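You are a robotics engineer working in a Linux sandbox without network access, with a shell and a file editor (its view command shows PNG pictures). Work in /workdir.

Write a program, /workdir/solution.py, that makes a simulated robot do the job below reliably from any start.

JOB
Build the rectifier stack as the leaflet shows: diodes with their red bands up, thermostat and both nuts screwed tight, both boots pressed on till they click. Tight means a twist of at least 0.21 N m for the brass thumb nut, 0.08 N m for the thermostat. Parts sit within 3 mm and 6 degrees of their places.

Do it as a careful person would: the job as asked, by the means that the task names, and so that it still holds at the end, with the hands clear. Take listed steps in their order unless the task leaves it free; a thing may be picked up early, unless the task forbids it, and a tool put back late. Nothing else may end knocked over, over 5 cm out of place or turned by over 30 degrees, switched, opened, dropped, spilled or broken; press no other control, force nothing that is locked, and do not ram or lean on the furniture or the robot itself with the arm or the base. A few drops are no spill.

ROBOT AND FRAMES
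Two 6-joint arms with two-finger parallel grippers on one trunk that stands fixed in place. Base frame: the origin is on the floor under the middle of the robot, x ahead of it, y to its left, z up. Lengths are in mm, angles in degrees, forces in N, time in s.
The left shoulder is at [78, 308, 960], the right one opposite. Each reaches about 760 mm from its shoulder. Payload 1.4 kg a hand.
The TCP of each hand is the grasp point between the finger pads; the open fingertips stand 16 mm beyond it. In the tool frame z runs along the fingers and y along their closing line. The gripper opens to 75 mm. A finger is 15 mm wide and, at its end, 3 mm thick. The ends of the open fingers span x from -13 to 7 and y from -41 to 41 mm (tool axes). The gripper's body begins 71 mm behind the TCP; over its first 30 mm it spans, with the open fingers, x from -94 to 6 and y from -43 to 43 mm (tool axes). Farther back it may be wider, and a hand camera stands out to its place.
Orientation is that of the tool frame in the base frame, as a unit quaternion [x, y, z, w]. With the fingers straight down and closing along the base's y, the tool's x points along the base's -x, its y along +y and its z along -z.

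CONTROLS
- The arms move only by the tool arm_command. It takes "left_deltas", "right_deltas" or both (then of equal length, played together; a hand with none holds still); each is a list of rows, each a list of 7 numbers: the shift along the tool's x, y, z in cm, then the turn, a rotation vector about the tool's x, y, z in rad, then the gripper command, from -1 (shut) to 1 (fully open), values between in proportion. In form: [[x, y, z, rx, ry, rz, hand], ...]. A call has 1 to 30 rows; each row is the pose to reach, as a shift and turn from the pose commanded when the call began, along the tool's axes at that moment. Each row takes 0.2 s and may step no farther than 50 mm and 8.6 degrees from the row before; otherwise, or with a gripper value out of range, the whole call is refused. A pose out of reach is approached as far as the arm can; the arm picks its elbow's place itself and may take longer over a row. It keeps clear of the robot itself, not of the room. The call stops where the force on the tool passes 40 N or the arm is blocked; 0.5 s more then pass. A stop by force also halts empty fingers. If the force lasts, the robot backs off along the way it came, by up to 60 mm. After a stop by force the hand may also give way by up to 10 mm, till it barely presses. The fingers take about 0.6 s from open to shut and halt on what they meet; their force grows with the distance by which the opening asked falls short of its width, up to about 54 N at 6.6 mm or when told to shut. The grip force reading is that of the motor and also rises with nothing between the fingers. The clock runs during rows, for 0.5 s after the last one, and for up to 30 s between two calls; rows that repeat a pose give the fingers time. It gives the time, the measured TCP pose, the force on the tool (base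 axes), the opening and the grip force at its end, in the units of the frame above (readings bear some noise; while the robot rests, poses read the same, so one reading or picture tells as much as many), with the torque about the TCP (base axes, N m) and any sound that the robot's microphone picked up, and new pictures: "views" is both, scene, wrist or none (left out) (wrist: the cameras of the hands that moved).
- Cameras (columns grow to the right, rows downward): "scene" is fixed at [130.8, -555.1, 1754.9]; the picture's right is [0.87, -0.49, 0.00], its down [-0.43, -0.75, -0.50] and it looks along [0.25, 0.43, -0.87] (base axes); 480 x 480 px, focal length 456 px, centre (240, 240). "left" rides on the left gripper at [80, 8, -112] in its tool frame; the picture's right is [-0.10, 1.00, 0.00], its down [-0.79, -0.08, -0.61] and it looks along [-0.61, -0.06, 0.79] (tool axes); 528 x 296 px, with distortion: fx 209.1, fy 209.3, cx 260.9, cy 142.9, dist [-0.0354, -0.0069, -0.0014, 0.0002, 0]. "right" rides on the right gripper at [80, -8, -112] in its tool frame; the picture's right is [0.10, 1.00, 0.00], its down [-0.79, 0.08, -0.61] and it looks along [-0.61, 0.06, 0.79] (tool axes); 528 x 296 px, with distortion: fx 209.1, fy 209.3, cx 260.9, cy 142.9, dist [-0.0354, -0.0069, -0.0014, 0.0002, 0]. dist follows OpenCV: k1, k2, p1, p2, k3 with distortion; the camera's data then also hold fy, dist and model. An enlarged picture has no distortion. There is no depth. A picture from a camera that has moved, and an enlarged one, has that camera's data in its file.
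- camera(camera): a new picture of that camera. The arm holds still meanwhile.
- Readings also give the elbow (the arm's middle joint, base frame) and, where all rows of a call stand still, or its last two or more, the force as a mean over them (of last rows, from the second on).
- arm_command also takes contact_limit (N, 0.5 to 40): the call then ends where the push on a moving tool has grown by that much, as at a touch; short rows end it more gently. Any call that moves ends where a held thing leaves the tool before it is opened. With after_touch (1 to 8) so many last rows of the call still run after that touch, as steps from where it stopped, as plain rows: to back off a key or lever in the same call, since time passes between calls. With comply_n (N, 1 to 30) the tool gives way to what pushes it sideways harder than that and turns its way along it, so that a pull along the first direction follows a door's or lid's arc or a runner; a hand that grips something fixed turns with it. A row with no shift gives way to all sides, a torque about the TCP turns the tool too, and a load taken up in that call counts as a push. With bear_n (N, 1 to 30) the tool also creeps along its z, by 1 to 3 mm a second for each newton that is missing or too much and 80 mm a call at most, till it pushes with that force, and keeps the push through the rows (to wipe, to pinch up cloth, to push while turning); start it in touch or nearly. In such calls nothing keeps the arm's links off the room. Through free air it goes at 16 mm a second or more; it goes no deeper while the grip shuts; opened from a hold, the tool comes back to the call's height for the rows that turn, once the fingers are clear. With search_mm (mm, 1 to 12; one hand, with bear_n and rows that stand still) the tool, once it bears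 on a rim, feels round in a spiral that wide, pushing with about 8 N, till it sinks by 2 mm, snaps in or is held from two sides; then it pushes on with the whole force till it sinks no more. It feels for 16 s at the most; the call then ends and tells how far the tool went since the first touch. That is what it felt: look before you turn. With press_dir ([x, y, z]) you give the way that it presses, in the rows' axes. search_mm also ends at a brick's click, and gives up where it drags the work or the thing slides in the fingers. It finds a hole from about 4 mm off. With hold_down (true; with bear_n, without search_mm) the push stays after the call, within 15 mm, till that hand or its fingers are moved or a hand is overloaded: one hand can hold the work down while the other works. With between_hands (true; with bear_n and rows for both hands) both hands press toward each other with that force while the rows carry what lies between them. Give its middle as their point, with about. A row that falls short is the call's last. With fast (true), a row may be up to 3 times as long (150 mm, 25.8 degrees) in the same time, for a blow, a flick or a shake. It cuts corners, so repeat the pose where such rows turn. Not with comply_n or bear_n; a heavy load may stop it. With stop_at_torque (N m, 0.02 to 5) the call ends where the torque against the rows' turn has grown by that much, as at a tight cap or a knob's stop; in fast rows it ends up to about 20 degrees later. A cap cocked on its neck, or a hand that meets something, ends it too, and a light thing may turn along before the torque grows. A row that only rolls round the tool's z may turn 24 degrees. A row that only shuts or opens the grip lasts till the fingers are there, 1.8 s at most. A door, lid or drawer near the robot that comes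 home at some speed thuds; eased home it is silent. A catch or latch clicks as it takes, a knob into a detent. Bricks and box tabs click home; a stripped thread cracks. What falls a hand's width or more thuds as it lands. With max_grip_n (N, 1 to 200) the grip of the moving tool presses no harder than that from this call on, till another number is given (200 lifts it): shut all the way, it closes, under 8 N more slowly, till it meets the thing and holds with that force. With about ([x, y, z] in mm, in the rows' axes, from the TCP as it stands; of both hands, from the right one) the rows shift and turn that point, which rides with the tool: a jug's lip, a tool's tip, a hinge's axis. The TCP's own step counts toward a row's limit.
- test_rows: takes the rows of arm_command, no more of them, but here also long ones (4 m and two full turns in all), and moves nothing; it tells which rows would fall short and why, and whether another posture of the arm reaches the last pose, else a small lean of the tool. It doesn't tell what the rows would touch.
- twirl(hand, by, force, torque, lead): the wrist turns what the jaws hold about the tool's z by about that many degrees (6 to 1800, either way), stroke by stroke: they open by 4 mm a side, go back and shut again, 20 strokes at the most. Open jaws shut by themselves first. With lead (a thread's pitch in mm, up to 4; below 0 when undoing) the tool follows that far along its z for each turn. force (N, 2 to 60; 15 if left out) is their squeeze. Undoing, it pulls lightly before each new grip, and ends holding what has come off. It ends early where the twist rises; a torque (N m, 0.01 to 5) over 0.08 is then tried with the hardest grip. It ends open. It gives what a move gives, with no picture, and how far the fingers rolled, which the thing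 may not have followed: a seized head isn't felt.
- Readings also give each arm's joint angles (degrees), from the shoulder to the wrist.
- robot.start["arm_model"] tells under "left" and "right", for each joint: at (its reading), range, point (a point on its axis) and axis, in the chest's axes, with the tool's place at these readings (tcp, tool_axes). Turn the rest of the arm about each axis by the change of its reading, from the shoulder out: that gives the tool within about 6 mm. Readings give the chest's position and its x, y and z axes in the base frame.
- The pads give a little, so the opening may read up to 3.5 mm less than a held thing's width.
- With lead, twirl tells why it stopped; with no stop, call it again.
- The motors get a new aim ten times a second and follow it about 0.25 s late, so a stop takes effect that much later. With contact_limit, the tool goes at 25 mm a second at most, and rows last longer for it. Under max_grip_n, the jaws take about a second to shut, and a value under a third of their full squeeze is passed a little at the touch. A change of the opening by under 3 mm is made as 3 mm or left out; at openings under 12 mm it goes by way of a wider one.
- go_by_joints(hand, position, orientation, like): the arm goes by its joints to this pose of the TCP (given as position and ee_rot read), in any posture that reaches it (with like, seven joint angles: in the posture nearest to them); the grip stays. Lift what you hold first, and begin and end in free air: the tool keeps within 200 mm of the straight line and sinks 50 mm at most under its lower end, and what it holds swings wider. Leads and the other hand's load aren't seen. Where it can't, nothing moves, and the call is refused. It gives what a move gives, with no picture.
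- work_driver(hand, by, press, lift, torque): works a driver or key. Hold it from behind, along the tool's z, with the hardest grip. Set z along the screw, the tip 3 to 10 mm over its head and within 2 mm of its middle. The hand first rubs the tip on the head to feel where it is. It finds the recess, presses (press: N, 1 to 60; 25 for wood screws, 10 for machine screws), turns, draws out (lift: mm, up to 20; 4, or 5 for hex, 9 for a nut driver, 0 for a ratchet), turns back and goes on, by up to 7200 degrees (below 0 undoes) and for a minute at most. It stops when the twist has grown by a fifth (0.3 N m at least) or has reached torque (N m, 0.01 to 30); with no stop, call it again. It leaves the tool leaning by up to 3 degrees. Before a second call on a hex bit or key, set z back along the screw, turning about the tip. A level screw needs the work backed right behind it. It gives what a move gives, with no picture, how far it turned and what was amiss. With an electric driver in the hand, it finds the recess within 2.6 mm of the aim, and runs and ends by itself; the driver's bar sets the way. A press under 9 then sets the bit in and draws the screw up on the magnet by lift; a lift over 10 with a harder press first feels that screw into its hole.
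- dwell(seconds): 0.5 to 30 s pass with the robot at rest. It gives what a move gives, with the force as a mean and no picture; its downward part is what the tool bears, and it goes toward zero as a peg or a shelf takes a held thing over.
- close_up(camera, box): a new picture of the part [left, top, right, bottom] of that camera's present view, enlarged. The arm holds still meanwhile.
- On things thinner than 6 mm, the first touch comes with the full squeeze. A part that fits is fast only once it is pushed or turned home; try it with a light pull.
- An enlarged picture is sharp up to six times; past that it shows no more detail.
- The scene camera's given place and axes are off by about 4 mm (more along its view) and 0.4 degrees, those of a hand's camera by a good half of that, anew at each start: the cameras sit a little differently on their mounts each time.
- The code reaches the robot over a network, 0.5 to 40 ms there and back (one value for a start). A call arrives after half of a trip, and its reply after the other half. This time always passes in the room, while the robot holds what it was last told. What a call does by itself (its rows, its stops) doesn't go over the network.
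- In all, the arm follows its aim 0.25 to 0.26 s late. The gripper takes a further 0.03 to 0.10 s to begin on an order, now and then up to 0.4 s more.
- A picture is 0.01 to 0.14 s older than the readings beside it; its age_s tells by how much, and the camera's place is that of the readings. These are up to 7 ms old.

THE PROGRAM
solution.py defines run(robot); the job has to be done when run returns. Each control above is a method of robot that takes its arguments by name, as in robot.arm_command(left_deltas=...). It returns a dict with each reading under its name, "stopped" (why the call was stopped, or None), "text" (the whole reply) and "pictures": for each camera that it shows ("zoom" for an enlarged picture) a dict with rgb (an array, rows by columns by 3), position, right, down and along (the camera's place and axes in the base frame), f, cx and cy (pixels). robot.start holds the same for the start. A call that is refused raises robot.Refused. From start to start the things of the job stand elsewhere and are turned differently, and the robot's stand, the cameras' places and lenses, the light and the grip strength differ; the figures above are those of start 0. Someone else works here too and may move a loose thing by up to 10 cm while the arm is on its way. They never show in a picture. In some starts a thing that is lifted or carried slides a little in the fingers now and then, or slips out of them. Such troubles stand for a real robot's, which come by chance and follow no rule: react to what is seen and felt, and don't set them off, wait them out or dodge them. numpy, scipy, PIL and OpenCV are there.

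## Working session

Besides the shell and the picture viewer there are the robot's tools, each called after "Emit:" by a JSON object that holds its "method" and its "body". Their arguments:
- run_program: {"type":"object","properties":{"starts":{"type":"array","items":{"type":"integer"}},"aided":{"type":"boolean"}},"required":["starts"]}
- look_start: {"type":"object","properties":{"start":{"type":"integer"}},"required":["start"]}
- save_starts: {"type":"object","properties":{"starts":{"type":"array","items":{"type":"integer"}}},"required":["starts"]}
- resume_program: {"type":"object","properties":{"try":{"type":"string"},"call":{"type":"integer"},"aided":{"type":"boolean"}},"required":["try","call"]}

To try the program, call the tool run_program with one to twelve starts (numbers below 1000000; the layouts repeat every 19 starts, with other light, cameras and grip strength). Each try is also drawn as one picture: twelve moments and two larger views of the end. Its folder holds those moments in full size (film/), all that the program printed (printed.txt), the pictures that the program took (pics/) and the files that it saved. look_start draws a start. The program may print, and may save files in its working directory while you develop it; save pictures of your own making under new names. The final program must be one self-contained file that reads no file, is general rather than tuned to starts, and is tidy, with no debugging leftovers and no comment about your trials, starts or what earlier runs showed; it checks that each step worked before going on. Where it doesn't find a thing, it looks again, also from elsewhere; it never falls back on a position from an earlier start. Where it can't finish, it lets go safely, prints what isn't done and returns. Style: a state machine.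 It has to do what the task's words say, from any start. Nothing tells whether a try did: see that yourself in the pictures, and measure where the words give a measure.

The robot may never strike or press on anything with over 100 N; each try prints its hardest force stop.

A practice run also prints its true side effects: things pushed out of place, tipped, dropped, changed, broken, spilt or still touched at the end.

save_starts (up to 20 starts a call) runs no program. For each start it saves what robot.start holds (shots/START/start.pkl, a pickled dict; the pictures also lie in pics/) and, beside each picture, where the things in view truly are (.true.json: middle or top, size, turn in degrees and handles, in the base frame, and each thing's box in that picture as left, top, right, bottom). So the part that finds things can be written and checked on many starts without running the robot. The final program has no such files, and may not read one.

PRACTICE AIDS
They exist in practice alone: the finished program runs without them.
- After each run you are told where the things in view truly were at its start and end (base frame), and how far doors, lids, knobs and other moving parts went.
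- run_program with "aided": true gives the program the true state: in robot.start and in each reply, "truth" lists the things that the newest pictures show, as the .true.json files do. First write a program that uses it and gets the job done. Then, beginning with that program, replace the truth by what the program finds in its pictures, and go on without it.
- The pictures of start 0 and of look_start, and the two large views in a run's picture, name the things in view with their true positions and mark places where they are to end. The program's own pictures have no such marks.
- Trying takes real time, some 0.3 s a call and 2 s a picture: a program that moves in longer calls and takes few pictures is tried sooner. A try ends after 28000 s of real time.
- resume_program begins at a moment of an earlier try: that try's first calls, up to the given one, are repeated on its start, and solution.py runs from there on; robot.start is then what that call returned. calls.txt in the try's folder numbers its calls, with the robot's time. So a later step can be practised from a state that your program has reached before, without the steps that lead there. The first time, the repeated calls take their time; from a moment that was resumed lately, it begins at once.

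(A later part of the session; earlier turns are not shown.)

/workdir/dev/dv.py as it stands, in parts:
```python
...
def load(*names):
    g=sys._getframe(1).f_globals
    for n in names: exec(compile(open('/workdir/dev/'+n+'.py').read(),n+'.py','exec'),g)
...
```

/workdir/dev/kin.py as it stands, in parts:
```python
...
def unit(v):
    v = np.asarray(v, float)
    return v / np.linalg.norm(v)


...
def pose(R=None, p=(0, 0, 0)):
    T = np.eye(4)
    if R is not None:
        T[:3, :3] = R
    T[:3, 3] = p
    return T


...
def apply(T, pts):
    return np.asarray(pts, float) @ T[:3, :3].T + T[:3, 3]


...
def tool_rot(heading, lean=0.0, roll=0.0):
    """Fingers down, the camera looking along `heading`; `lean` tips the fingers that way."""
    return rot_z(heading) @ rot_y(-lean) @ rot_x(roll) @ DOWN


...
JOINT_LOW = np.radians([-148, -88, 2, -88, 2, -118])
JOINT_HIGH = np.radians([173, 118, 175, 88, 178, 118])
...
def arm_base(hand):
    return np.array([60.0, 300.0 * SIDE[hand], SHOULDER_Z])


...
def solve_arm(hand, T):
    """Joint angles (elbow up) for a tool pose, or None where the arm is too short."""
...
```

```bash
cd /workdir/dev; cat fit.py; cat exp_lib.py; cat e4.py; cat dv.py; cat mk.sh; cat sheet.py
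```

```text
# ------------------------------------------------------------------ shapes


class Shape:
    """Sharp edges and solids of a rigid thing, in its own frame (z up)."""

    def __init__(self):
        self.lines, self.rings, self.cones, self.boxes, self.drums = [], [], [], [], []

    def loop(self, corners, z):
        pts = [(x, y, z) for x, y in corners]
        self.lines += list(zip(pts, pts[1:] + pts[:1]))
        return self

    def slab(self, corners, z0, z1):
        return self.loop(corners, z0).loop(corners, z1)

    def block(self, x0, x1, y0, y1, z0, z1):
        self.boxes.append((x0, y0, z0, x1, y1, z1))
        return self

    def ring(self, x, y, z, r):
        self.rings.append((x, y, z, r))
        return self

    def drum(self, x, y, r, z0, z1, rims=(0, 1)):
        self.drums.append((x, y, r, z0, z1))
        self.cones.append((x, y, r, z0, z1))
        for k in rims:
            self.ring(x, y, (z0, z1)[k], r)
        return self

    def add(self, other, x=0.0, y=0.0, z=0.0, edges=True):
        d = np.array([x, y, z])
        if edges:
            self.lines += [(d + a, d + b) for a, b in other.lines]
            self.rings += [(a + x, b + y, c + z, r) for a, b, c, r in other.rings]
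            self.cones += [(a + x, b + y, r, c + z, e + z) for a, b, r, c, e in other.cones]
        self.drums += [(a + x, b + y, r, c + z, e + z) for a, b, r, c, e in other.drums]
        self.boxes += [tuple(np.add(b, np.tile(d, 2))) for b in other.boxes]
        return self

    def outline(self, eye, step):
        """Points and directions of the edges that an eye at `eye` could see."""
        lines = list(self.lines)
        for x, y, r, z0, z1 in self.cones:
            dx, dy = eye[0] - x, eye[1] - y
            dist = np.hypot(dx, dy)
            if dist > 1.05 * r:
                for side in (-1, 1):
                    a = np.arctan2(dy, dx) + side * np.arccos(r / dist)
                    u, v = x + r * np.cos(a), y + r * np.sin(a)
                    lines.append(((u, v, z0), (u, v, z1)))
        pts, dirs = [], []
        for a, b in lines:
            a, d = np.asarray(a, float), np.subtract(b, a)
            length = np.linalg.norm(d)
            n = int(np.clip(length / step, 2, 40))
            pts.append(a + np.outer((np.arange(n) + 0.5) / n, d))
            dirs.append(np.tile(d / length, (n, 1)))
        for x, y, z, r in self.rings:
            n = int(np.clip(2 * np.pi * r / step, 12, 64))
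            a = np.arange(n) * 2 * np.pi / n
            pts.append(np.c_[x + r * np.cos(a), y + r * np.sin(a), np.full(n, z)])
            dirs.append(np.c_[-np.sin(a), np.cos(a), np.zeros(n)])
        pts, dirs = np.vstack(pts), np.vstack(dirs)
        seen = ~self.hides(eye, pts, -0.25)
        return pts[seen], dirs[seen]

    def hides(self, eye, pts, grow=0.0):
        """Which of the points lie behind one of the solids, each grown by `grow`."""
        d = pts - eye
        d = np.where(np.abs(d) < 1e-9, 1e-9, d)
        hidden = np.zeros(len(pts), bool)
        for box in self.boxes:
            t0 = (np.array(box[:3]) - grow - eye) / d
            t1 = (np.array(box[3:]) + grow - eye) / d
            near, far = np.minimum(t0, t1).max(1), np.maximum(t0, t1).min(1)
            hidden |= (near < far) & (near < 1) & (far > 0)
        flat = d[:, 0] ** 2 + d[:, 1] ** 2
        for x, y, r, z0, z1 in self.drums:
            ex, ey = eye[0] - x, eye[1] - y
            mid = -(ex * d[:, 0] + ey * d[:, 1]) / flat
            gap = mid ** 2 - (ex * ex + ey * ey - (r + grow) ** 2) / flat
            half = np.sqrt(np.maximum(gap, 0))
            t0, t1 = (z0 - grow - eye[2]) / d[:, 2], (z1 + grow - eye[2]) / d[:, 2]
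            near = np.maximum(mid - half, np.minimum(t0, t1))
            far = np.minimum(mid + half, np.maximum(t0, t1))
            hidden |= (gap > 0) & (near < far) & (near < 1) & (far > 0)
        return hidden


def rect(x0, x1, y0, y1):
    return [(x0, y0), (x1, y0), (x1, y1), (x0, y1)]


# ---------------------------------------------------------------- pictures


class View:
    """An undistorted picture with the pose that its camera is taken to have."""

    def __init__(self, picture, T):
        self.rgb = np.ascontiguousarray(picture['rgb'])
        self.smooth = cv2.GaussianBlur(self.rgb.astype(np.float32), (0, 0), 0.7)
        self.f = float(picture['f'])
        self.centre = np.array([picture['cx'], picture['cy']], float) - 0.5
        self.height, self.width = self.rgb.shape[:2]
        self.T = T
        self.blocked = np.zeros((self.height, self.width), bool)
        self._tensor = None

    @property
    def eye(self):
        return self.T[:3, 3]

    def project(self, pts):
        """Pixels and depths of points."""
        c = (np.asarray(pts, float) - self.eye) @ self.T[:3, :3]
        depth = c[..., 2]
        return self.centre + self.f * c[..., :2] / np.maximum(depth, 1.0)[..., None], depth

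    def rays(self, px):
        xy = (np.asarray(px, float) - self.centre) / self.f
        return np.concatenate([xy, np.ones(xy.shape[:-1] + (1,))], -1) @ self.T[:3, :3].T

    def on_plane(self, px, z):
        ray = self.rays(px)
        return self.eye + ray * ((z - self.eye[2]) / np.minimum(ray[..., 2], -1e-3))[..., None]

    def shows(self, pts, margin=3):
        px, depth = self.project(pts)
        ok = (depth > 30) & (px > margin).all(-1) & (px < (self.width - 1 - margin, self.height - 1 - margin)).all(-1)
        at = np.where(ok[..., None], px, 0).round().astype(int)
        return ok & ~self.blocked[at[..., 1], at[..., 0]]

    def sample(self, px, image=None):
        px = np.asarray(px, np.float32)
        grid = px.reshape(-1, px.shape[-2], 2) if px.ndim > 2 else px.reshape(1, -1, 2)
        out = cv2.remap(self.smooth if image is None else image, grid, None, cv2.INTER_LINEAR,
                        borderMode=cv2.BORDER_REPLICATE)
        return out.reshape(px.shape[:-1] + out.shape[2:])

    def edge_maps(self):
        """Saturated edge strength across each of twelve directions."""
        if self._tensor is None:
            img = cv2.GaussianBlur(self.smooth, (0, 0), 0.9)
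            img = img / np.sqrt(img.mean(2, keepdims=True) / 160 + 0.2)
            gx, gy = (cv2.Sobel(img, cv2.CV_32F, *o, scale=0.125) for o in ((1, 0), (0, 1)))
            xx, xy, yy = (gx * gx).sum(2), (gx * gy).sum(2), (gy * gy).sum(2)
            maps = []
            for a in np.arange(12) * np.pi / 12:
                c, s = float(np.cos(a)), float(np.sin(a))
                across = c * c * xx + 2 * c * s * xy + s * s * yy
                g = np.maximum(across - 3 * (xx + yy - across), 0)
                maps.append(np.where(self.blocked, 0.15, g / (g + 30)).astype(np.float32))
            self._tensor = maps
        return self._tensor


# ------------------------------------------------ fitting shapes to pictures


def visible_edges(view, shape, T, others=(), spacing=5.0):
    """Edge points of a shape at pose T that the view shows, with their pixels and normals."""
    eye = apply(inv(T), view.eye)
    step = spacing * max(np.linalg.norm(eye), 100.0) / view.f
    pts, dirs = shape.outline(eye, step)
    pts, dirs = apply(T, pts), dirs @ T[:3, :3].T
    ok = view.shows(pts)
    for other, where in others:
        back = inv(where)
        ok &= ~other.hides(apply(back, view.eye), apply(back, pts), 1.0)
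    pts, dirs = pts[ok], dirs[ok]
    px = view.project(pts)[0]
    along = view.project(pts + 0.1 * dirs)[0] - px
    along /= np.linalg.norm(along, axis=1, keepdims=True) + 1e-9
    return pts, px, np.c_[along[:, 1], -along[:, 0]]


def find_edges(view, px, normal, reach):
    """Offset along each normal to the best colour step, and how clear that step is."""
    s = np.arange(-reach - 1.5, reach + 1.51, 0.5)
    line = px[:, None] + s[None, :, None] * normal[:, None]
    along = np.c_[-normal[:, 1], normal[:, 0]][:, None]
    profile = sum(view.sample(line + k * along) for k in (-1.6, 0, 1.6)) / 3
    slope = np.linalg.norm(profile[:, 4:] - profile[:, :-4], axis=2) / 2
    level = np.sqrt(profile[:, 2:-2].mean(2) / 160 + 0.2)
    s = s[2:-2]
    peak = np.zeros_like(slope, bool)
    peak[:, 1:-1] = (slope[:, 1:-1] >= slope[:, :-2]) & (slope[:, 1:-1] > slope[:, 2:])
    g = (slope / level) ** 2
    clear = g / (g + 40)
    merit = np.where(peak, clear * g ** 0.1 * np.exp(-0.8 * (s / reach) ** 2), 0)
    k = np.clip(merit.argmax(1), 1, len(s) - 2)
    rows = np.arange(len(px))
    a, b, c = slope[rows, k - 1], slope[rows, k], slope[rows, k + 1]
    nudge = np.clip(0.25 * (a - c) / np.minimum(a - 2 * b + c, -1e-6), -0.25, 0.25)
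    return s[k] + nudge, np.where(merit.max(1) > 0, clear[rows, k], 0)


def twist(T, move, pivot):
    """T after a shift move[:3] and a turn move[3:] about the pivot, both in base axes."""
    R = rot(move[3:])
    return pose(R, pivot + move[:3] - R @ pivot) @ T


class Fit:
    """A fitted pose, the share of edge points that agree with it, and its spread."""

    def __init__(self, T, share=0.0, count=0, cov=None, pivot=None, cost=0.0):
        self.T, self.share, self.count, self.cov, self.pivot, self.cost = T, share, count, cov, pivot, cost

    @property
    def merit(self):
        return self.share - 0.006 * self.cost

    def spread(self, point):
        """Standard deviations (x, y, z) of where the fit puts a point."""
        if self.cov is None:
            return np.full(3, np.inf)
        J = np.c_[np.eye(3), np.cross(np.eye(3), point - self.pivot).T]
        return np.sqrt(np.diag(J @ self.cov @ J.T))


def refine(views, shape, guess, sigma, pivot, others=(), start=None, reaches=(5, 3.5, 2.5, 2, 2)):
    """Robust least-squares fit of a shape's edges; sigma holds the doubt in the guess (mm, degrees)."""
    prior = np.diag(1 / (np.asarray(sigma, float) * np.repeat([1, np.pi / 180], 3)) ** 2)
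    move = np.zeros(6) if start is None else start.copy()
    for reach in reaches:
        T = twist(guess, move, pivot)
        rows, offsets, clears = [], [], []
        for view in views:
            pts, px, normal = visible_edges(view, shape, T, others)
            if len(pts) < 3:
                continue
            offset, clear = find_edges(view, px, normal, reach)
            depth = view.project(pts)[1]
            across = np.c_[normal, -(normal * (px - view.centre)).sum(1) / view.f] * (view.f / depth)[:, None]
            across = across @ view.T[:3, :3].T
            rows.append(np.c_[across, np.cross(pts - pivot - move[:3], across)])
            offsets.append(offset)
            clears.append(clear)
        if sum(map(len, rows)) < 10:
            return Fit(T)
        J, offset, clear = np.vstack(rows), np.concatenate(offsets), np.concatenate(clears)
        step = np.zeros(6)
        for scale in (reach / 2, reach / 3, reach / 4, reach / 5):
            w = clear / (1 + ((offset - J @ step) / scale) ** 2) ** 2 / 0.6 ** 2
            H = J.T @ (w[:, None] * J) + prior
            step = np.linalg.solve(H, J.T @ (w * offset) - prior @ move)
        move += step
    agree = clear * np.exp(-0.5 * ((offset - J @ step) / 0.7) ** 2)
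    return Fit(twist(guess, move, pivot), agree.mean(), len(agree), np.linalg.inv(H), pivot,
               min(move @ prior @ move, 60.0))


def best_shifts(view, shape, T, others, reach, count):
    """The shifts in the picture (pixels) at which the shape's edges match best."""
    pts, px, normal = visible_edges(view, shape, T, others)
    if len(pts) < 10:
        return [], None
    keep = np.linspace(0, len(pts) - 1, min(len(pts), 260)).astype(int)
    maps = [np.pad(m, reach, constant_values=0.1) for m in view.edge_maps()]
    bins = (np.arctan2(normal[keep, 1], normal[keep, 0]) * 12 / np.pi).round().astype(int) % 12
    total = np.zeros((2 * reach + 1,) * 2, np.float32)
    for (u, v), k in zip(px[keep].round().astype(int), bins):
        total += maps[k][v:v + 2 * reach + 1, u:u + 2 * reach + 1]
    total /= len(keep)
    tops = np.argwhere(total >= cv2.dilate(total, np.ones((7, 7), np.uint8)))
    tops = tops[np.argsort(-total[tops[:, 0], tops[:, 1]])[:count]]
    return [(total[v, u], np.array([u, v]) - reach) for v, u in tops], pts.mean(0)


def locate(views, shape, guess, sigma, pivot=None, others=(), reach=25, turns=(0,), tries=3):
    """Search `reach` pixels around the guess, at each of the turns about the vertical, then refine."""
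    view = views[0]
    pivot = guess[:3, 3] if pivot is None else pivot
    doubt = np.diag((np.asarray(sigma, float) * np.repeat([1, np.pi / 180], 3)) ** 2)
    starts = []
    for turn in np.radians(turns):
        base = np.r_[np.cross(turn * UP, pivot - guess[:3, 3]), turn * UP]
        shifts, middle = best_shifts(view, shape, twist(guess, base, pivot), others, int(reach), tries)
        for score, shift in shifts:
            at = view.project(middle)[0]
            basis = np.r_[np.eye(3), np.cross(np.eye(3), middle - pivot)]
            J = ((view.project(middle + 0.01 * basis)[0] - at) / 0.01).T
            starts.append((score, base + doubt @ J.T @ np.linalg.solve(J @ doubt @ J.T + 0.01 * np.eye(2), shift)))
    starts = [s for _, s in sorted(starts, key=lambda s: -s[0])[:tries]] + [np.zeros(6)]
    fits = [refine(views, shape, guess, sigma, pivot, others, s, (8, 6, 4, 3, 2.5, 2, 2)) for s in starts]
    return max(fits, key=lambda f: f.merit)
import pickle, time
LOG=[]
class Rec:
    def __init__(s,robot):
        s.r=robot; s.start=robot.start; s.last=robot.start; s.Refused=robot.Refused; s.tag=''
        s.cmd={h:s.read(h) for h in SIDE}; s.grip={h:s.last[h+'_finger_gap']/37.5-1 for h in SIDE}
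        LOG.append(('start',{},robot.start,''))
    def read(s,h):
        return pose(Rotation.from_quat(s.last[h+'_ee_rot']).as_matrix(),s.last[h+'_position'])
    def call(s,n,**k):
        r=getattr(s.r,n)(**k)
        if 'left_position' in r: s.last=r
        LOG.append((n,k,r,s.tag,{h:s.cmd[h].copy() for h in SIDE},{a:b for a,b in s.last.items() if a not in('pictures','truth','text')}))
        return r
    def move(s,h,T,grip=None,step=30,hold=0,**k):
        if grip is not None: s.grip[h]=grip
        g=float(np.clip(s.grip[h],-1,1))
        D=inv(s.cmd[h])@T; v=rotvec(D[:3,:3])
        n=int(max(1,np.ceil(np.linalg.norm(D[:3,3])/step),np.ceil(np.degrees(np.linalg.norm(v))/7)))
        rows=[[*(D[:3,3]*i/n/10),*(v*i/n),g] for i in list(range(1,n+1))+[n]*hold]
        s.cmd[h]=T
        r=s.call('arm_command',**{h+'_deltas':[[float(x) for x in w] for w in rows]},**k)
        if r['stopped']: s.cmd[h]=s.read(h); print('stopped',r['stopped'])
        return r
    def go(s,h,T):
        q=solve_arm(h,T)
        if q is None or (q<JOINT_LOW).any() or (q>JOINT_HIGH).any():
            print('unreachable',s.tag,T[:3,3].round(),None if q is None else np.degrees(q).round()); return None
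        s.cmd[h]=T
        try: return s.call('go_by_joints',hand=h,position=T[:3,3].tolist(),orientation=Rotation.from_matrix(T[:3,:3]).as_quat().tolist())
        except s.Refused as e: print('refused',s.tag,e); s.cmd[h]=s.read(h)
    def zoom(s,c,k,at=None):
        w,h=(480,480) if c=='scene' else (528,296)
        u,v=at if at is not None else (w/2,h/2)
        return s.call('close_up',camera=c,box=[u-w/2/k,v-h/2/k,u+w/2/k,v+h/2/k])['pictures']['zoom']
    def scene_zoom(s,p,k=6):
        c=s.start['pictures']['scene']; d=np.array(p)-c['position']; z=d@c['along']
        return s.zoom('scene',k,(c['cx']+c['f']*(d@c['right'])/z,c['cy']+c['f']*(d@c['down'])/z))
def save():
    pickle.dump(LOG,open('log.pkl','wb'))
def view_pose(h,p,heading,lean,dist):
    R=tool_rot(np.radians(heading),np.radians(lean))
    cam=np.array([80,8*SIDE[h],-112.]); al=unit([-.61,-.06*SIDE[h],.79])
    return pose(R,np.array(p)-R@(cam+al*dist))
def radial(h,p): return np.degrees(np.arctan2(p[1]-300*SIDE[h],p[0]-60))
def cyl(h,az,r,z,lean,turn=0):
    a=np.radians(az); b=arm_base(h)
    return pose(tool_rot(a+np.radians(turn),np.radians(lean)),[b[0]+r*np.cos(a),b[1]+r*np.sin(a),z])
def jmove(R,h,T,grip=None):
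    if grip is not None: R.grip[h]=grip
    q0,q1=solve_arm(h,R.cmd[h]),solve_arm(h,T)
    assert (q1>JOINT_LOW).all() and (q1<JOINT_HIGH).all(), np.degrees(q1)
    n=2
    while True:
        P=[arm_chain(h,q0+(q1-q0)*i/n)[2] for i in range(n+1)]
        if all(np.linalg.norm(a[:3,3]-b[:3,3])<45 and np.linalg.norm(rotvec(a[:3,:3].T@b[:3,:3]))<.14 for a,b in zip(P,P[1:])): break
        n+=1
    P=P[1:]+[T]
    while P:
        rows=[[*((inv(R.cmd[h])@p)[:3,3]/10),*rotvec(R.cmd[h][:3,:3].T@p[:3,:3]),R.grip[h]] for p in P[:20]]
        R.cmd[h]=P[:20][-1];P=P[20:]
        r=R.call('arm_command',**{h+'_deltas':[[float(x) for x in w] for w in rows]})
        if r['stopped']: print(r['stopped'])
def run(robot):
    R=Rec(robot)
    try:
        for h in SIDE: jmove(R,h,cyl(h,70*SIDE[h],260,1000,0),-1)
        for h in SIDE:
            s=SIDE[h]
            R.tag='survey'
            for az in (50,20,-10,-40):
                jmove(R,h,cyl(h,az*s,250,1000,0)); R.call('close_up',camera=h,box=[68,0,460,219])
            for az in (-42,-20,2,24,46):
                jmove(R,h,cyl(h,az*s,440,1030,12)); R.call('close_up',camera=h,box=[68,0,460,219])
            R.tag='finger'
            jmove(R,h,cyl(h,0,330,940,-5))
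            for g in (-.4,.8):
                R.move(h,R.cmd[h],grip=g,hold=4); R.zoom(h,2.4)
            jmove(R,h,cyl(h,70*s,260,1000,0),-1)
    finally: save()
import pickle,cv2,glob,sys,os,json
import numpy as np
np.set_printoptions(precision=2,suppress=True,linewidth=180)
from sheet import sheet
def load(*names):
    g=sys._getframe(1).f_globals
    for n in names: exec(compile(open('/workdir/dev/'+n+'.py').read(),n+'.py','exec'),g)
def campose(p):
    R=np.c_[p['right'],p['down'],p['along']]; u,_,vt=np.linalg.svd(R)
    T=np.eye(4);T[:3,:3]=u@vt;T[:3,3]=p['position'];return T
def draw(view,items,k=2,ve=None):
    im=cv2.resize(view.rgb,None,fx=k,fy=k,interpolation=cv2.INTER_CUBIC)
    b=cv2.resize(view.blocked.astype('u1'),None,fx=k,fy=k,interpolation=cv2.INTER_NEAREST)
    cs,_=cv2.findContours(b,cv2.RETR_LIST,cv2.CHAIN_APPROX_NONE); cv2.drawContours(im,cs,-1,(90,90,255),1)
    cols=[(255,255,0),(0,255,255),(255,0,255),(255,255,255)]
    for i,px in enumerate(items):
        for u,v in (px+.5)*k-.5: cv2.circle(im,(int(round(u*16)),int(round(v*16))),12,cols[i%4],-1,cv2.LINE_AA,4)
    return im
#!/bin/bash
cd /workdir/dev; cat "$@" > /workdir/solution.py
import sys,glob
from PIL import Image, ImageDraw
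def sheet(ims,cols,out='/tmp/a.png',scale=1,labels=None):
    ims=[Image.open(i) if isinstance(i,str) else (i if isinstance(i,Image.Image) else Image.fromarray(i)) for i in ims]
    w=int(max(i.width for i in ims)*scale);h=int(max(i.height for i in ims)*scale)
    W=Image.new('RGB',(w*cols,h*((len(ims)+cols-1)//cols)))
    for k,i in enumerate(ims):
        i=i.convert('RGB').resize((int(i.width*scale),int(i.height*scale)),Image.LANCZOS)
        if labels: ImageDraw.Draw(i).text((3,3),str(labels[k]),fill=(255,255,0))
        W.paste(i,((k%cols)*w,(k//cols)*h))
    W.save(out)
if __name__=='__main__':
    sheet(sys.argv[3:],int(sys.argv[1]),scale=float(sys.argv[2]),labels=[f.split('/')[-1] for f in sys.argv[3:]])
```

```bash
cd /workdir/dev; cat c4.py; cat c3.py | head -80
```

```text
from dv import *
load('kin','fit')
from scipy.optimize import least_squares
cal=pickle.load(open('/tmp/cal.pkl','rb'))
MASS=[0,0,1.4,1.0,.47,.4,1.1]
def grav(h,q):
    P,A,T=arm_chain(h,q)
    coms=[P[1],(P[1]+P[2])/2,(P[2]+P[3])/2,P[4],P[5],apply(T,[-44,0,-90])]
    m=[0,1.4,1.0,.47,.4,.9]
    return np.array([sum(A[i]@np.cross(coms[j]-P[i],[0,0,-9.81*m[j]]) for j in range(i,6))/1000 for i in range(6)])
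for run,rows in cal.items():
  T0=np.array((404,-81,775) if run.endswith('16') else (402,-93,775),float)
  for h in SIDE:
    rs=[r for r in rows if r[0]==h and r[5]>.7]
    D=[]
    for r in rs:
        st=r[2]; Tt=pose(Rotation.from_quat(st[h+'_ee_rot']).as_matrix(),st[h+'_position'])
        q=np.radians(np.delete(st[h+'_joint angles'],2)); q2=solve_arm(h,Tt)
        D.append((q2 if q2 is not None else q,inv(Tt)@r[3],r[4],grav(h,q)))
    def res(x,mode):
        out=[]
        for q,M,Tc,g in D:
            dq=np.radians(x[:6])
            if 'g' in mode: dq=dq+np.radians(x[12:18])*g
            if 's' in mode: dq=dq+np.radians(x[18:24])*np.sign(g)*[0,1,1,1,1,1]
            if 'k' in mode: dq=dq+np.radians(x[24:30])*(q-np.radians([0,0,90,45,90,0]))
            T=arm_chain(h,q+dq)[2]@M@pose(rot(np.radians(x[9:12])),x[6:9])
            if 'b' in mode: T=twist(T,np.r_[x[30:33],np.radians(x[33:36])],arm_base(h))
            if 'c' in mode: T=T@pose(rot(np.radians(x[39:42])),x[36:39])
            E=Tc@inv(T)
            out+=list((apply(E,T0)-T0)/.7)+list(np.degrees(rotvec(E[:3,:3]))/.2)
        sg=np.r_[[3]*6,[2.5]*3,[.3]*3,[1]*6,[.5]*6,[2]*6,[5]*3,[2]*3,[10]*3,[4]*3]
        return np.r_[out,x/sg]
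    for mode in ('','g','gs','gk','gb','gc','gbc'):
        s=least_squares(res,np.zeros(42),args=(mode,),loss='soft_l1'); e=s.fun[:-42].reshape(-1,6); x=s.x
        print(run[-2:],h[0],mode.ljust(3),'rms',(np.sqrt((e**2).mean(0))*np.repeat([.7,.2],3)).round(2),'off',x[:6].round(1),'cam',x[6:12].round(1),*(('g',x[12:18].round(2)) if mode=='g' else ()),*(('s',x[18:24].round(2)) if 's' in mode else ()),*(('k',x[24:30].round(1)) if 'k' in mode else ()),*(('b',x[30:36].round(1)) if 'b' in mode else ()),*(('c',x[36:42].round(1)) if 'c' in mode else ()))
from dv import *
load('kin','fit')
from scipy.optimize import least_squares
cal=pickle.load(open('/tmp/cal.pkl','rb'))
for run,rows in cal.items():
  for h in SIDE:
    rs=[r for r in rows if r[0]==h and r[5]>.66]
    print(run,h,len(rs),np.mean([r[5] for r in rs]).round(2))
    for r in rs[:(16 if run.endswith('16') and h=='left' else 4)]:
        st=r[2]; q=np.radians(np.delete(st[h+'_joint angles'],2))
        Tt=pose(Rotation.from_quat(st[h+'_ee_rot']).as_matrix(),st[h+'_position'])
        M=inv(Tt)@r[3]; Ttrue=r[4]@inv(M)
        print(r[1][-3:],np.degrees(q).round(0),'dp',(Ttrue[:3,3]-Tt[:3,3]).round(1),'drot',np.degrees(rotvec(Ttrue[:3,:3]@Tt[:3,:3].T)).round(1),'cmd-read',(r[8][:3,3]-Tt[:3,3]).round(1),r[7].max().round(1))
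    print(M)
```

View /workdir/start0/pics/000_scene.png

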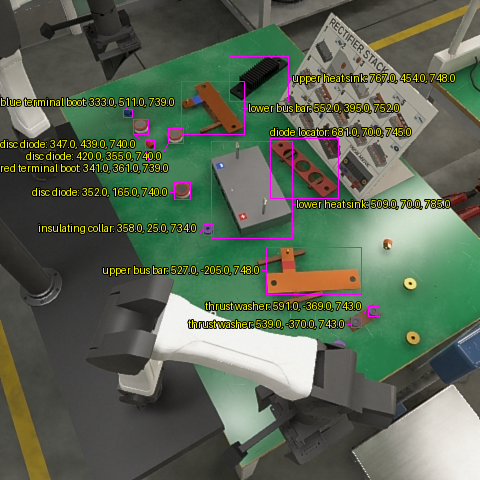

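```bash
cd /workdir; ls runs/004_start0 runs/004_start0/pics | head -70; ls runs/007_start0/pics; ls pics; cat runs/007_start0/printed.txt | tail -20
```

```text
runs/004_start0:
calls.txt
film
film.png
log.pkl
pics
printed.txt
solution.py

runs/004_start0/pics:
000_left.json
000_left.png
000_right.json
000_right.png
000_scene.json
000_scene.png
003_zoom.json
003_zoom.png
004_zoom.json
004_zoom.png
007_zoom.json
007_zoom.png
008_zoom.json
008_zoom.png
012_zoom.json
012_zoom.png
013_zoom.json
013_zoom.png
016_zoom.json
016_zoom.png
017_zoom.json
017_zoom.png
020_zoom.json
020_zoom.png
021_zoom.json
021_zoom.png
025_zoom.json
025_zoom.png
026_zoom.json
026_zoom.png
029_zoom.json
029_zoom.png
030_zoom.json
030_zoom.png
034_zoom.json
034_zoom.png
035_zoom.json
035_zoom.png
038_zoom.json
038_zoom.png
039_zoom.json
039_zoom.png
042_zoom.json
042_zoom.png
043_zoom.json
043_zoom.png
047_zoom.json
047_zoom.png
048_zoom.json
048_zoom.png
049_zoom.json
049_zoom.png
000_left.json
000_left.png
000_right.json
000_right.png
000_scene.json
000_scene.png
005_zoom.json
005_zoom.png
007_zoom.json
007_zoom.png
009_zoom.json
009_zoom.png
012_zoom.json
012_zoom.png
Traceback (most recent call last):
  File "solution.py", line 197, in run
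    jmove(R,h,cyl(h,az*s,440,1030,12)); R.call('close_up',camera=h,box=[68,0,460,219])
    ~~~~~^^^^^^^^^^^^^^^^^^^^^^^^^^^^^
  File "solution.py", line 175, in jmove
    assert (q1>JOINT_LOW).all() and (q1<JOINT_HIGH).all(), np.degrees(q1)
            ^^^^^^^^^^^^
TypeError: '<' not supported between instances of 'float' and 'NoneType'
```

```bash
cd /workdir/dev; cat > t1.py <<'E'
from dv import *
load('kin')
def cyl(h,az,r,z,lean,turn=0):
    a=np.radians(az); b=arm_base(h)
    return pose(tool_rot(a+np.radians(turn),np.radians(lean)),[b[0]+r*np.cos(a),b[1]+r*np.sin(a),z])
for z in (900,930,960,1000,1030):
  for lean in (0,10,20,30,40):
    ok=[r for r in range(100,800,10) if (lambda q:q is not None and (q>JOINT_LOW+.05).all() and (q<JOINT_HIGH-.05).all() and q[2]>np.radians(28))(solve_arm('left',cyl('left',0,r,z,lean)))]
    if not ok: continue
    T=cyl('left',0,ok[-1],z,lean); c=apply(T,[80,8,-112]); al=T[:3,:3]@unit([-.61,-.06,.79])
    tilt=np.degrees(np.arctan2(al[0],-al[2]))
    print(z,lean,ok[0],ok[-1],'cam r',(c[0]-60).round(),'h',(c[2]-730).round(),'tilt',tilt.round())
E
python3 t1.py; python3 sheet.py 2 1 ../runs/007_start0/pics/0{05,07,09,12}_zoom.png
```

```text
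900 0 100 440 cam r 360.0 h 282.0 tilt 38.0
900 10 100 490 cam r 392.0 h 266.0 tilt 48.0
900 20 100 540 cam r 427.0 h 248.0 tilt 58.0
900 30 100 580 cam r 455.0 h 227.0 tilt 68.0
900 40 100 620 cam r 487.0 h 204.0 tilt 78.0
930 0 100 420 cam r 340.0 h 312.0 tilt 38.0
930 10 100 480 cam r 382.0 h 296.0 tilt 48.0
930 20 100 520 cam r 407.0 h 278.0 tilt 58.0
930 30 100 570 cam r 445.0 h 257.0 tilt 68.0
930 40 100 610 cam r 477.0 h 234.0 tilt 78.0
960 0 100 390 cam r 310.0 h 342.0 tilt 38.0
960 10 100 460 cam r 362.0 h 326.0 tilt 48.0
960 20 100 510 cam r 397.0 h 308.0 tilt 58.0
960 30 100 550 cam r 425.0 h 287.0 tilt 68.0
960 40 100 600 cam r 467.0 h 264.0 tilt 78.0
1000 0 120 330 cam r 250.0 h 382.0 tilt 38.0
1000 10 100 420 cam r 322.0 h 366.0 tilt 48.0
1000 20 100 480 cam r 367.0 h 348.0 tilt 58.0
1000 30 100 530 cam r 405.0 h 327.0 tilt 68.0
1000 40 100 580 cam r 447.0 h 304.0 tilt 78.0
1030 10 140 380 cam r 282.0 h 396.0 tilt 48.0
1030 20 100 460 cam r 347.0 h 378.0 tilt 58.0
1030 30 100 510 cam r 385.0 h 357.0 tilt 68.0
1030 40 100 560 cam r 427.0 h 334.0 tilt 78.0
```

View /tmp/a.png

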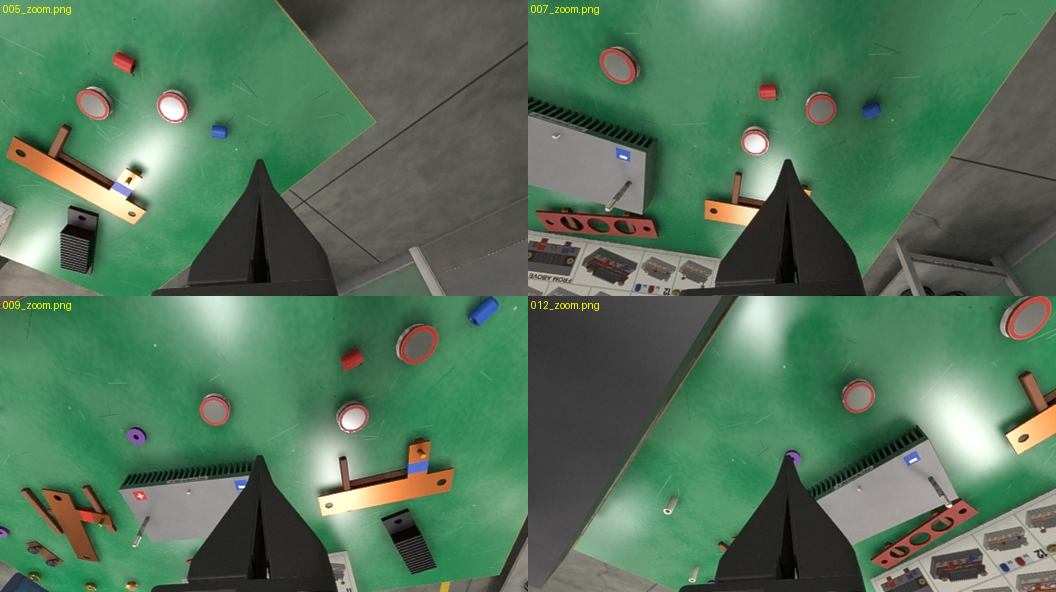

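```bash
cd /workdir/dev; ls /tmp/cal.pkl && python3 c4.py | grep -E "gb |gbc" ; sed -i "s/if mode=='g' else/if 'g' in mode else/" c4.py; python3 c4.py | grep "gb "; ls ../runs/006_start17/pics/*.png | xargs -n1 basename | tr '\n' ' '; cat e3.py
```

```text
/tmp/cal.pkl
16 l gb  rms [0.75 0.69 0.42 0.15 0.11 0.14] off [ 1.   0.8  0.2  1.3  2.3 -3.4] cam [-1.8 -4.2  0.4 -0.2 -0.   0.1] b [ 9.1 -0.4  0.7  0.1 -1.5 -0.4]
16 l gbc rms [0.75 0.69 0.42 0.15 0.11 0.14] off [ 1.   0.8  0.2  1.2  2.3 -1.3] cam [ 0.2 -0.3  0.  -0.  -0.   0. ] b [ 9.  -0.2  1.5  0.1 -1.5 -0.4] c [ 2.6 -4.7  0.8 -0.2 -1.3  1.7]
16 r gb  rms [0.84 0.75 0.56 0.14 0.14 0.12] off [-0.   0.4  1.9 -1.   1.3 -2. ] cam [-1.2 -1.3 -4.2 -0.3  0.   0. ] b [-4.   5.6  0.8  0.1 -1.2 -0. ]
16 r gbc rms [0.84 0.75 0.56 0.14 0.14 0.12] off [-0.1  0.4  2.  -1.   1.3 -1.2] cam [-0.2 -0.1 -0.2 -0.   0.  -0. ] b [-4.   5.7  0.7  0.1 -1.2 -0. ] c [-2.6 -1.3 -4.1 -0.3  0.4 -0.5]
12 l gb  rms [0.72 0.76 0.64 0.11 0.11 0.14] off [ 0.  -0.3 -0.4 -1.6  0.4  0.6] cam [ 1.9 -1.4 -3.1 -0.1  0.1  0. ] b [-6.2 -0.5  2.1  0.2 -0.5 -0. ]
12 l gbc rms [0.72 0.76 0.64 0.11 0.1  0.14] off [ 0.  -0.3 -0.4 -1.6  0.4  0.7] cam [ 0.1 -0.1 -0.2 -0.   0.   0. ] b [-6.2 -0.6  2.1  0.2 -0.5 -0. ] c [ 1.9 -1.4 -3.  -0.1  0.1  0.1]
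12 r gb  rms [0.58 0.78 0.47 0.16 0.14 0.15] off [-0.   0.1 -0.1  0.3  0.5  0. ] cam [-0.3 -1.5  3.3 -0.4 -0.1 -0. ] b [ 2.   2.1 -0.4 -0.1 -0.9 -0. ]
12 r gbc rms [0.57 0.78 0.47 0.15 0.14 0.15] off [-0.   0.1 -0.1  0.3  0.5 -0.1] cam [-0.  -0.1  0.2 -0.  -0.   0. ] b [ 1.7  2.   0.8 -0.1 -0.9 -0. ] c [-0.  -2.4  3.9 -0.5 -0.1  0.1]
16 l gb  rms [0.75 0.69 0.42 0.15 0.11 0.14] off [ 1.   0.8  0.2  1.3  2.3 -3.4] cam [-1.8 -4.2  0.4 -0.2 -0.   0.1] g [0.   0.03 0.   0.47 0.93 0.  ] b [ 9.1 -0.4  0.7  0.1 -1.5 -0.4]
16 r gb  rms [0.84 0.75 0.56 0.14 0.14 0.12] off [-0.   0.4  1.9 -1.   1.3 -2. ] cam [-1.2 -1.3 -4.2 -0.3  0.   0. ] g [ 0.    0.05 -0.25  0.67  0.84 -0.  ] b [-4.   5.6  0.8  0.1 -1.2 -0. ]
12 l gb  rms [0.72 0.76 0.64 0.11 0.11 0.14] off [ 0.  -0.3 -0.4 -1.6  0.4  0.6] cam [ 1.9 -1.4 -3.1 -0.1  0.1  0. ] g [-0.    0.04  0.14  0.03  0.8   0.  ] b [-6.2 -0.5  2.1  0.2 -0.5 -0. ]
12 r gb  rms [0.58 0.78 0.47 0.16 0.14 0.15] off [-0.   0.1 -0.1  0.3  0.5  0. ] cam [-0.3 -1.5  3.3 -0.4 -0.1 -0. ] g [0.   0.03 0.08 0.15 1.04 0.  ] b [ 2.   2.1 -0.4 -0.1 -0.9 -0. ]
000_left.png 000_right.png 000_scene.png 001_zoom.png 002_zoom.png 005_zoom.png 009_zoom.png 012_zoom.png 017_zoom.png 020_zoom.png 024_zoom.png 027_zoom.png 031_zoom.png 034_zoom.png 035_zoom.png 037_zoom.png 038_zoom.png 041_zoom.png 042_zoom.png 044_zoom.png 045_zoom.png 047_zoom.png 048_zoom.png 052_zoom.png 053_zoom.png 055_zoom.png 056_zoom.png 059_zoom.png 060_zoom.png 062_zoom.png 063_zoom.png 065_zoom.png 066_zoom.png def run(robot):
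    R=Rec(robot)
    c=robot.start['pictures']['scene']
    def pt(u,v,z=740):
        r=c['along']+(u-c['cx'])/c['f']*c['right']+(v-c['cy'])/c['f']*c['down']; return c['position']+r*(z-c['position'][2])/r[2]
    try:
        R.go('right',pose(tool_rot(0),[330,-300,1150]))
        R.go('left',pose(tool_rot(0),[330,400,1050]))
        th=pt(366,247); nut=pt(229,319); print(th,nut)
        R.tag='thermo'; R.scene_zoom(th,6); R.scene_zoom([721,435,748],6)
        for hd,g in ((0,1),(-85,1),(-85,-1)):
            R.tag='grip'; R.go('right',pose(tool_rot(np.radians(hd)),[400,-400,850])); R.move('right',R.cmd['right'],grip=g,hold=5)
            R.scene_zoom([420,-400,940],1.8)
        R.move('right',R.cmd['right'],grip=1,hold=5)
        for hd in (0,70):
            R.tag='nut'; R.go('right',view_pose('right',nut,radial('right',nut)+hd,15,190)); R.call('dwell',seconds=.5); R.zoom('right',5)
        for hd,ln,d in ((0,25,260),(35,35,220),(-35,35,220)):
            R.tag='thermo'; R.go('right',view_pose('right',th,radial('right',th)+hd,ln,d)); R.call('dwell',seconds=.5); R.zoom('right',5)
        for h in SIDE:
            R.go(h,pose(tool_rot(SIDE[h]*np.radians(0),np.radians(-10)),[380,SIDE[h]*300,880]))
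            for g in (1,.5,0,-.5,-1):
                R.tag='finger'; R.move(h,R.cmd[h],grip=g,hold=5); R.zoom(h,1); R.zoom(h,3)
    finally: save()
```

```bash
cd /workdir/dev; python3 sheet.py 4 0.75 ../runs/006_start17/pics/0{05,09,12,01,17,20,24,27,31,34,35,38,42,45,48,53}_zoom.png
```

```text
(no output)
```

View /tmp/a.png

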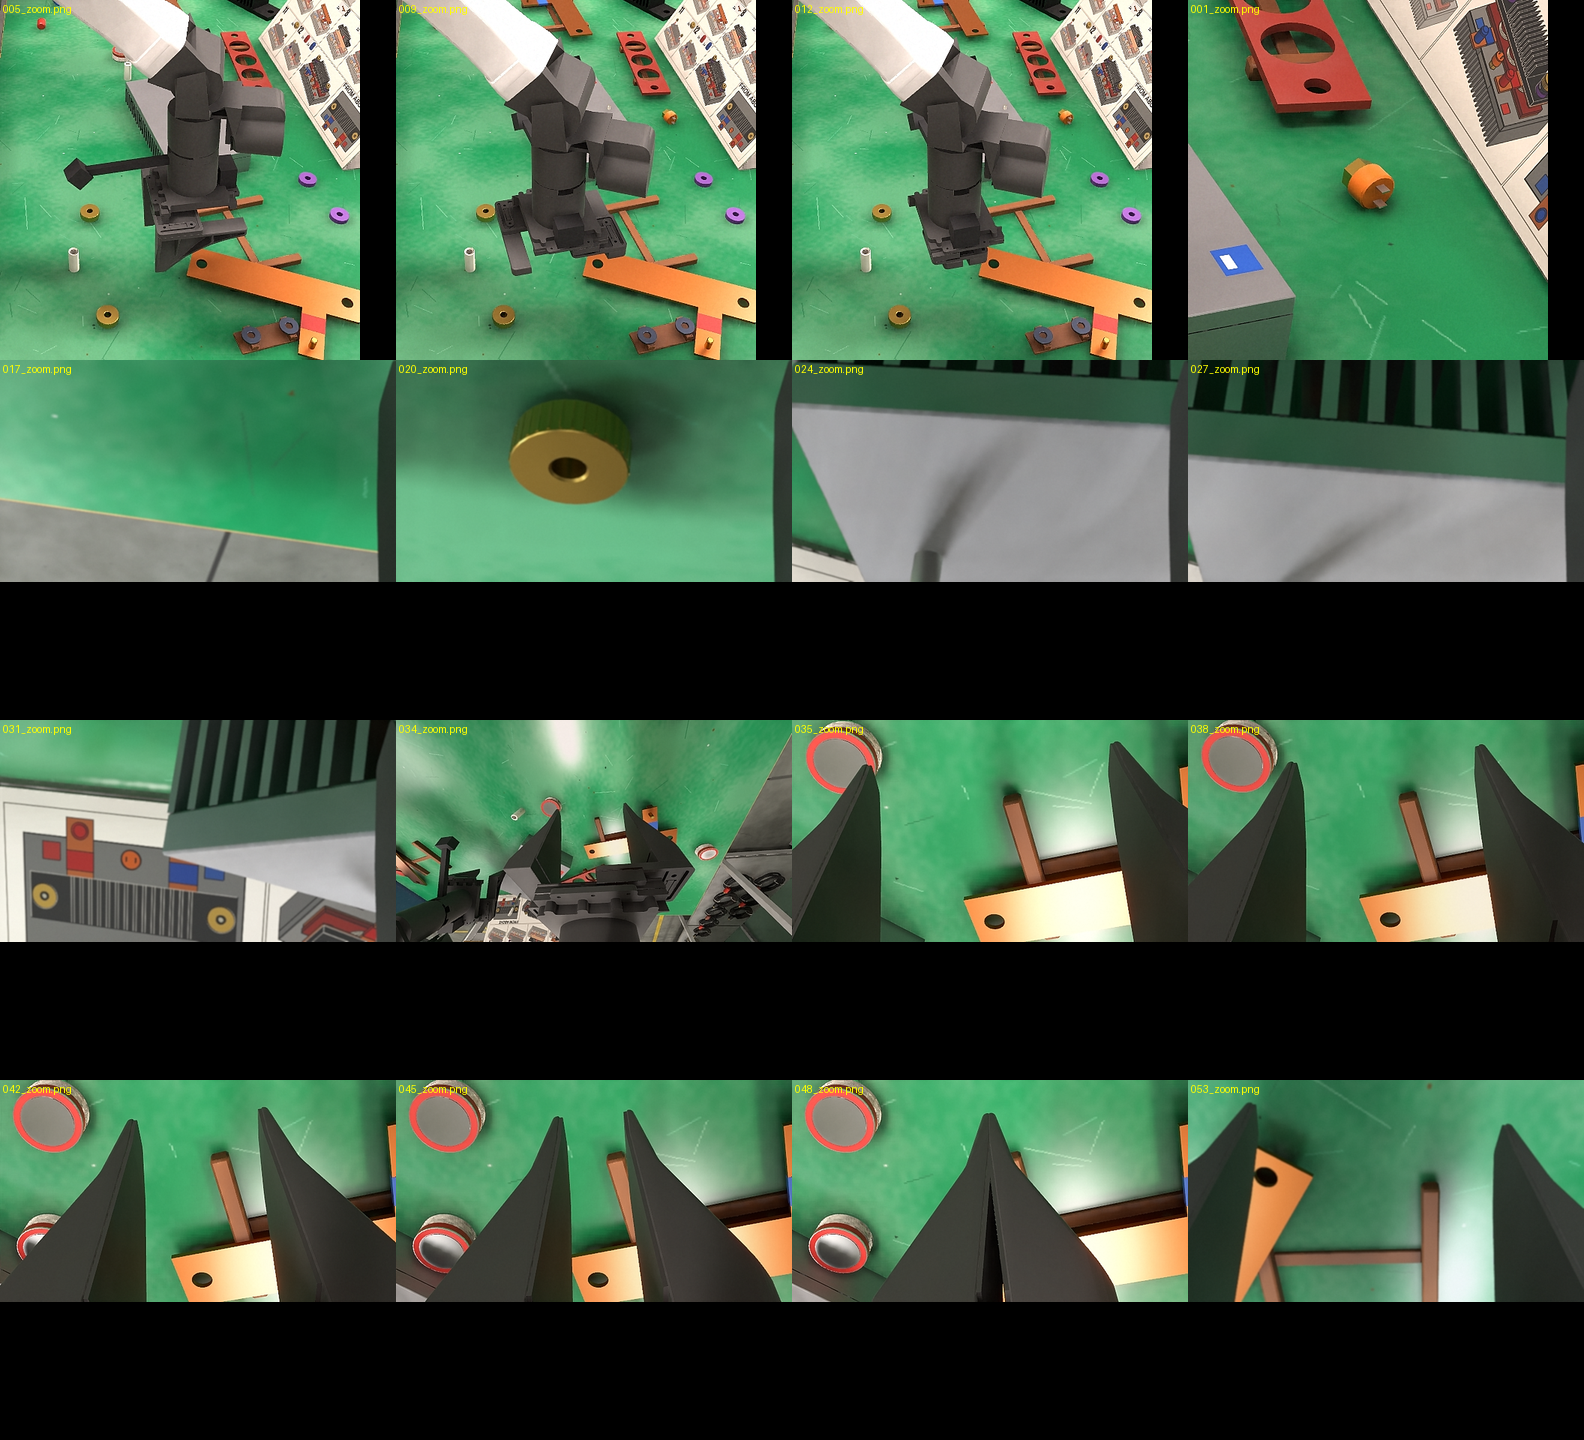

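Emit:
{"method": "save_starts", "body": {"starts": [19,38,32]}}

```text
shots/19: start.pkl, pics/000_scene.true.json, pics/000_right.true.json, pics/000_left.true.json
shots/38: start.pkl, pics/000_scene.true.json, pics/000_right.true.json, pics/000_left.true.json
shots/32: start.pkl, pics/000_scene.true.json, pics/000_right.true.json, pics/000_left.true.json
```

```bash
cd /workdir; python3 - <<'E'
import json
for s in (0,19,38,13,32):
    d=json.load(open(f'shots/{s}/pics/000_scene.true.json'))
    L=d if isinstance(d,list) else d.get('things',d)
    print(s,[(t['name'][:12],t.get('middle',t.get('top'))) for t in L if any(k in t['name'] for k in ('heat','collar'))])
print(L[0])
E
```

```text
0 [('lower heat s', None), ('upper heat s', None), ('insulating c', None), ('insulating c', None)]
19 [('lower heat s', None), ('upper heat s', None), ('insulating c', None), ('insulating c', None)]
38 [('lower heat s', None), ('upper heat s', None), ('insulating c', None), ('insulating c', None)]
13 [('lower heat s', None), ('upper heat s', None), ('insulating c', None), ('insulating c', None)]
32 [('lower heat s', None), ('upper heat s', None), ('insulating c', None), ('insulating c', None)]
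{'name': 'lower heat sink', 'centre': [484.0, 165.0, 785.0], 'size': [240.0, 140.0, 110.0], 'yaw': -89.0, 'tilt': 0, 'foot_top_z': [730.0, 840.0], 'box': [182, 177, 285, 281]}
```

```bash
cd /workdir; python3 - <<'E'
import json
for s in (0,19,38,13,32):
    d=json.load(open(f'shots/{s}/pics/000_scene.true.json'))
    L=d if isinstance(d,list) else d.get('things',d)
    print(s,[(t['name'][:7],t['centre'],t['yaw']) for t in L if any(k in t['name'] for k in ('heat','collar'))])
E
```

```text
0 [('lower h', [509.0, 70.0, 785.0], -99.0), ('upper h', [767.0, 454.0, 748.0], 18.0), ('insulat', [358.0, 25.0, 734.0], -57.0), ('insulat', [473.0, -398.0, 734.0], -167.0)]
19 [('lower h', [509.0, 70.0, 785.0], -99.0), ('upper h', [767.0, 454.0, 748.0], 18.0), ('insulat', [358.0, 25.0, 734.0], -57.0), ('insulat', [473.0, -398.0, 734.0], -167.0)]
38 [('lower h', [509.0, 70.0, 785.0], -99.0), ('upper h', [767.0, 454.0, 748.0], 18.0), ('insulat', [358.0, 25.0, 734.0], -57.0), ('insulat', [473.0, -398.0, 734.0], -167.0)]
13 [('lower h', [484.0, 165.0, 785.0], -89.0), ('upper h', [705.0, 559.0, 748.0], -80.0), ('insulat', [778.0, -200.0, 734.0], 8.0), ('insulat', [421.0, -256.0, 734.0], 146.0)]
32 [('lower h', [484.0, 165.0, 785.0], -89.0), ('upper h', [705.0, 559.0, 748.0], -80.0), ('insulat', [778.0, -200.0, 734.0], 8.0), ('insulat', [420.0, -257.0, 734.0], 146.0)]
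```

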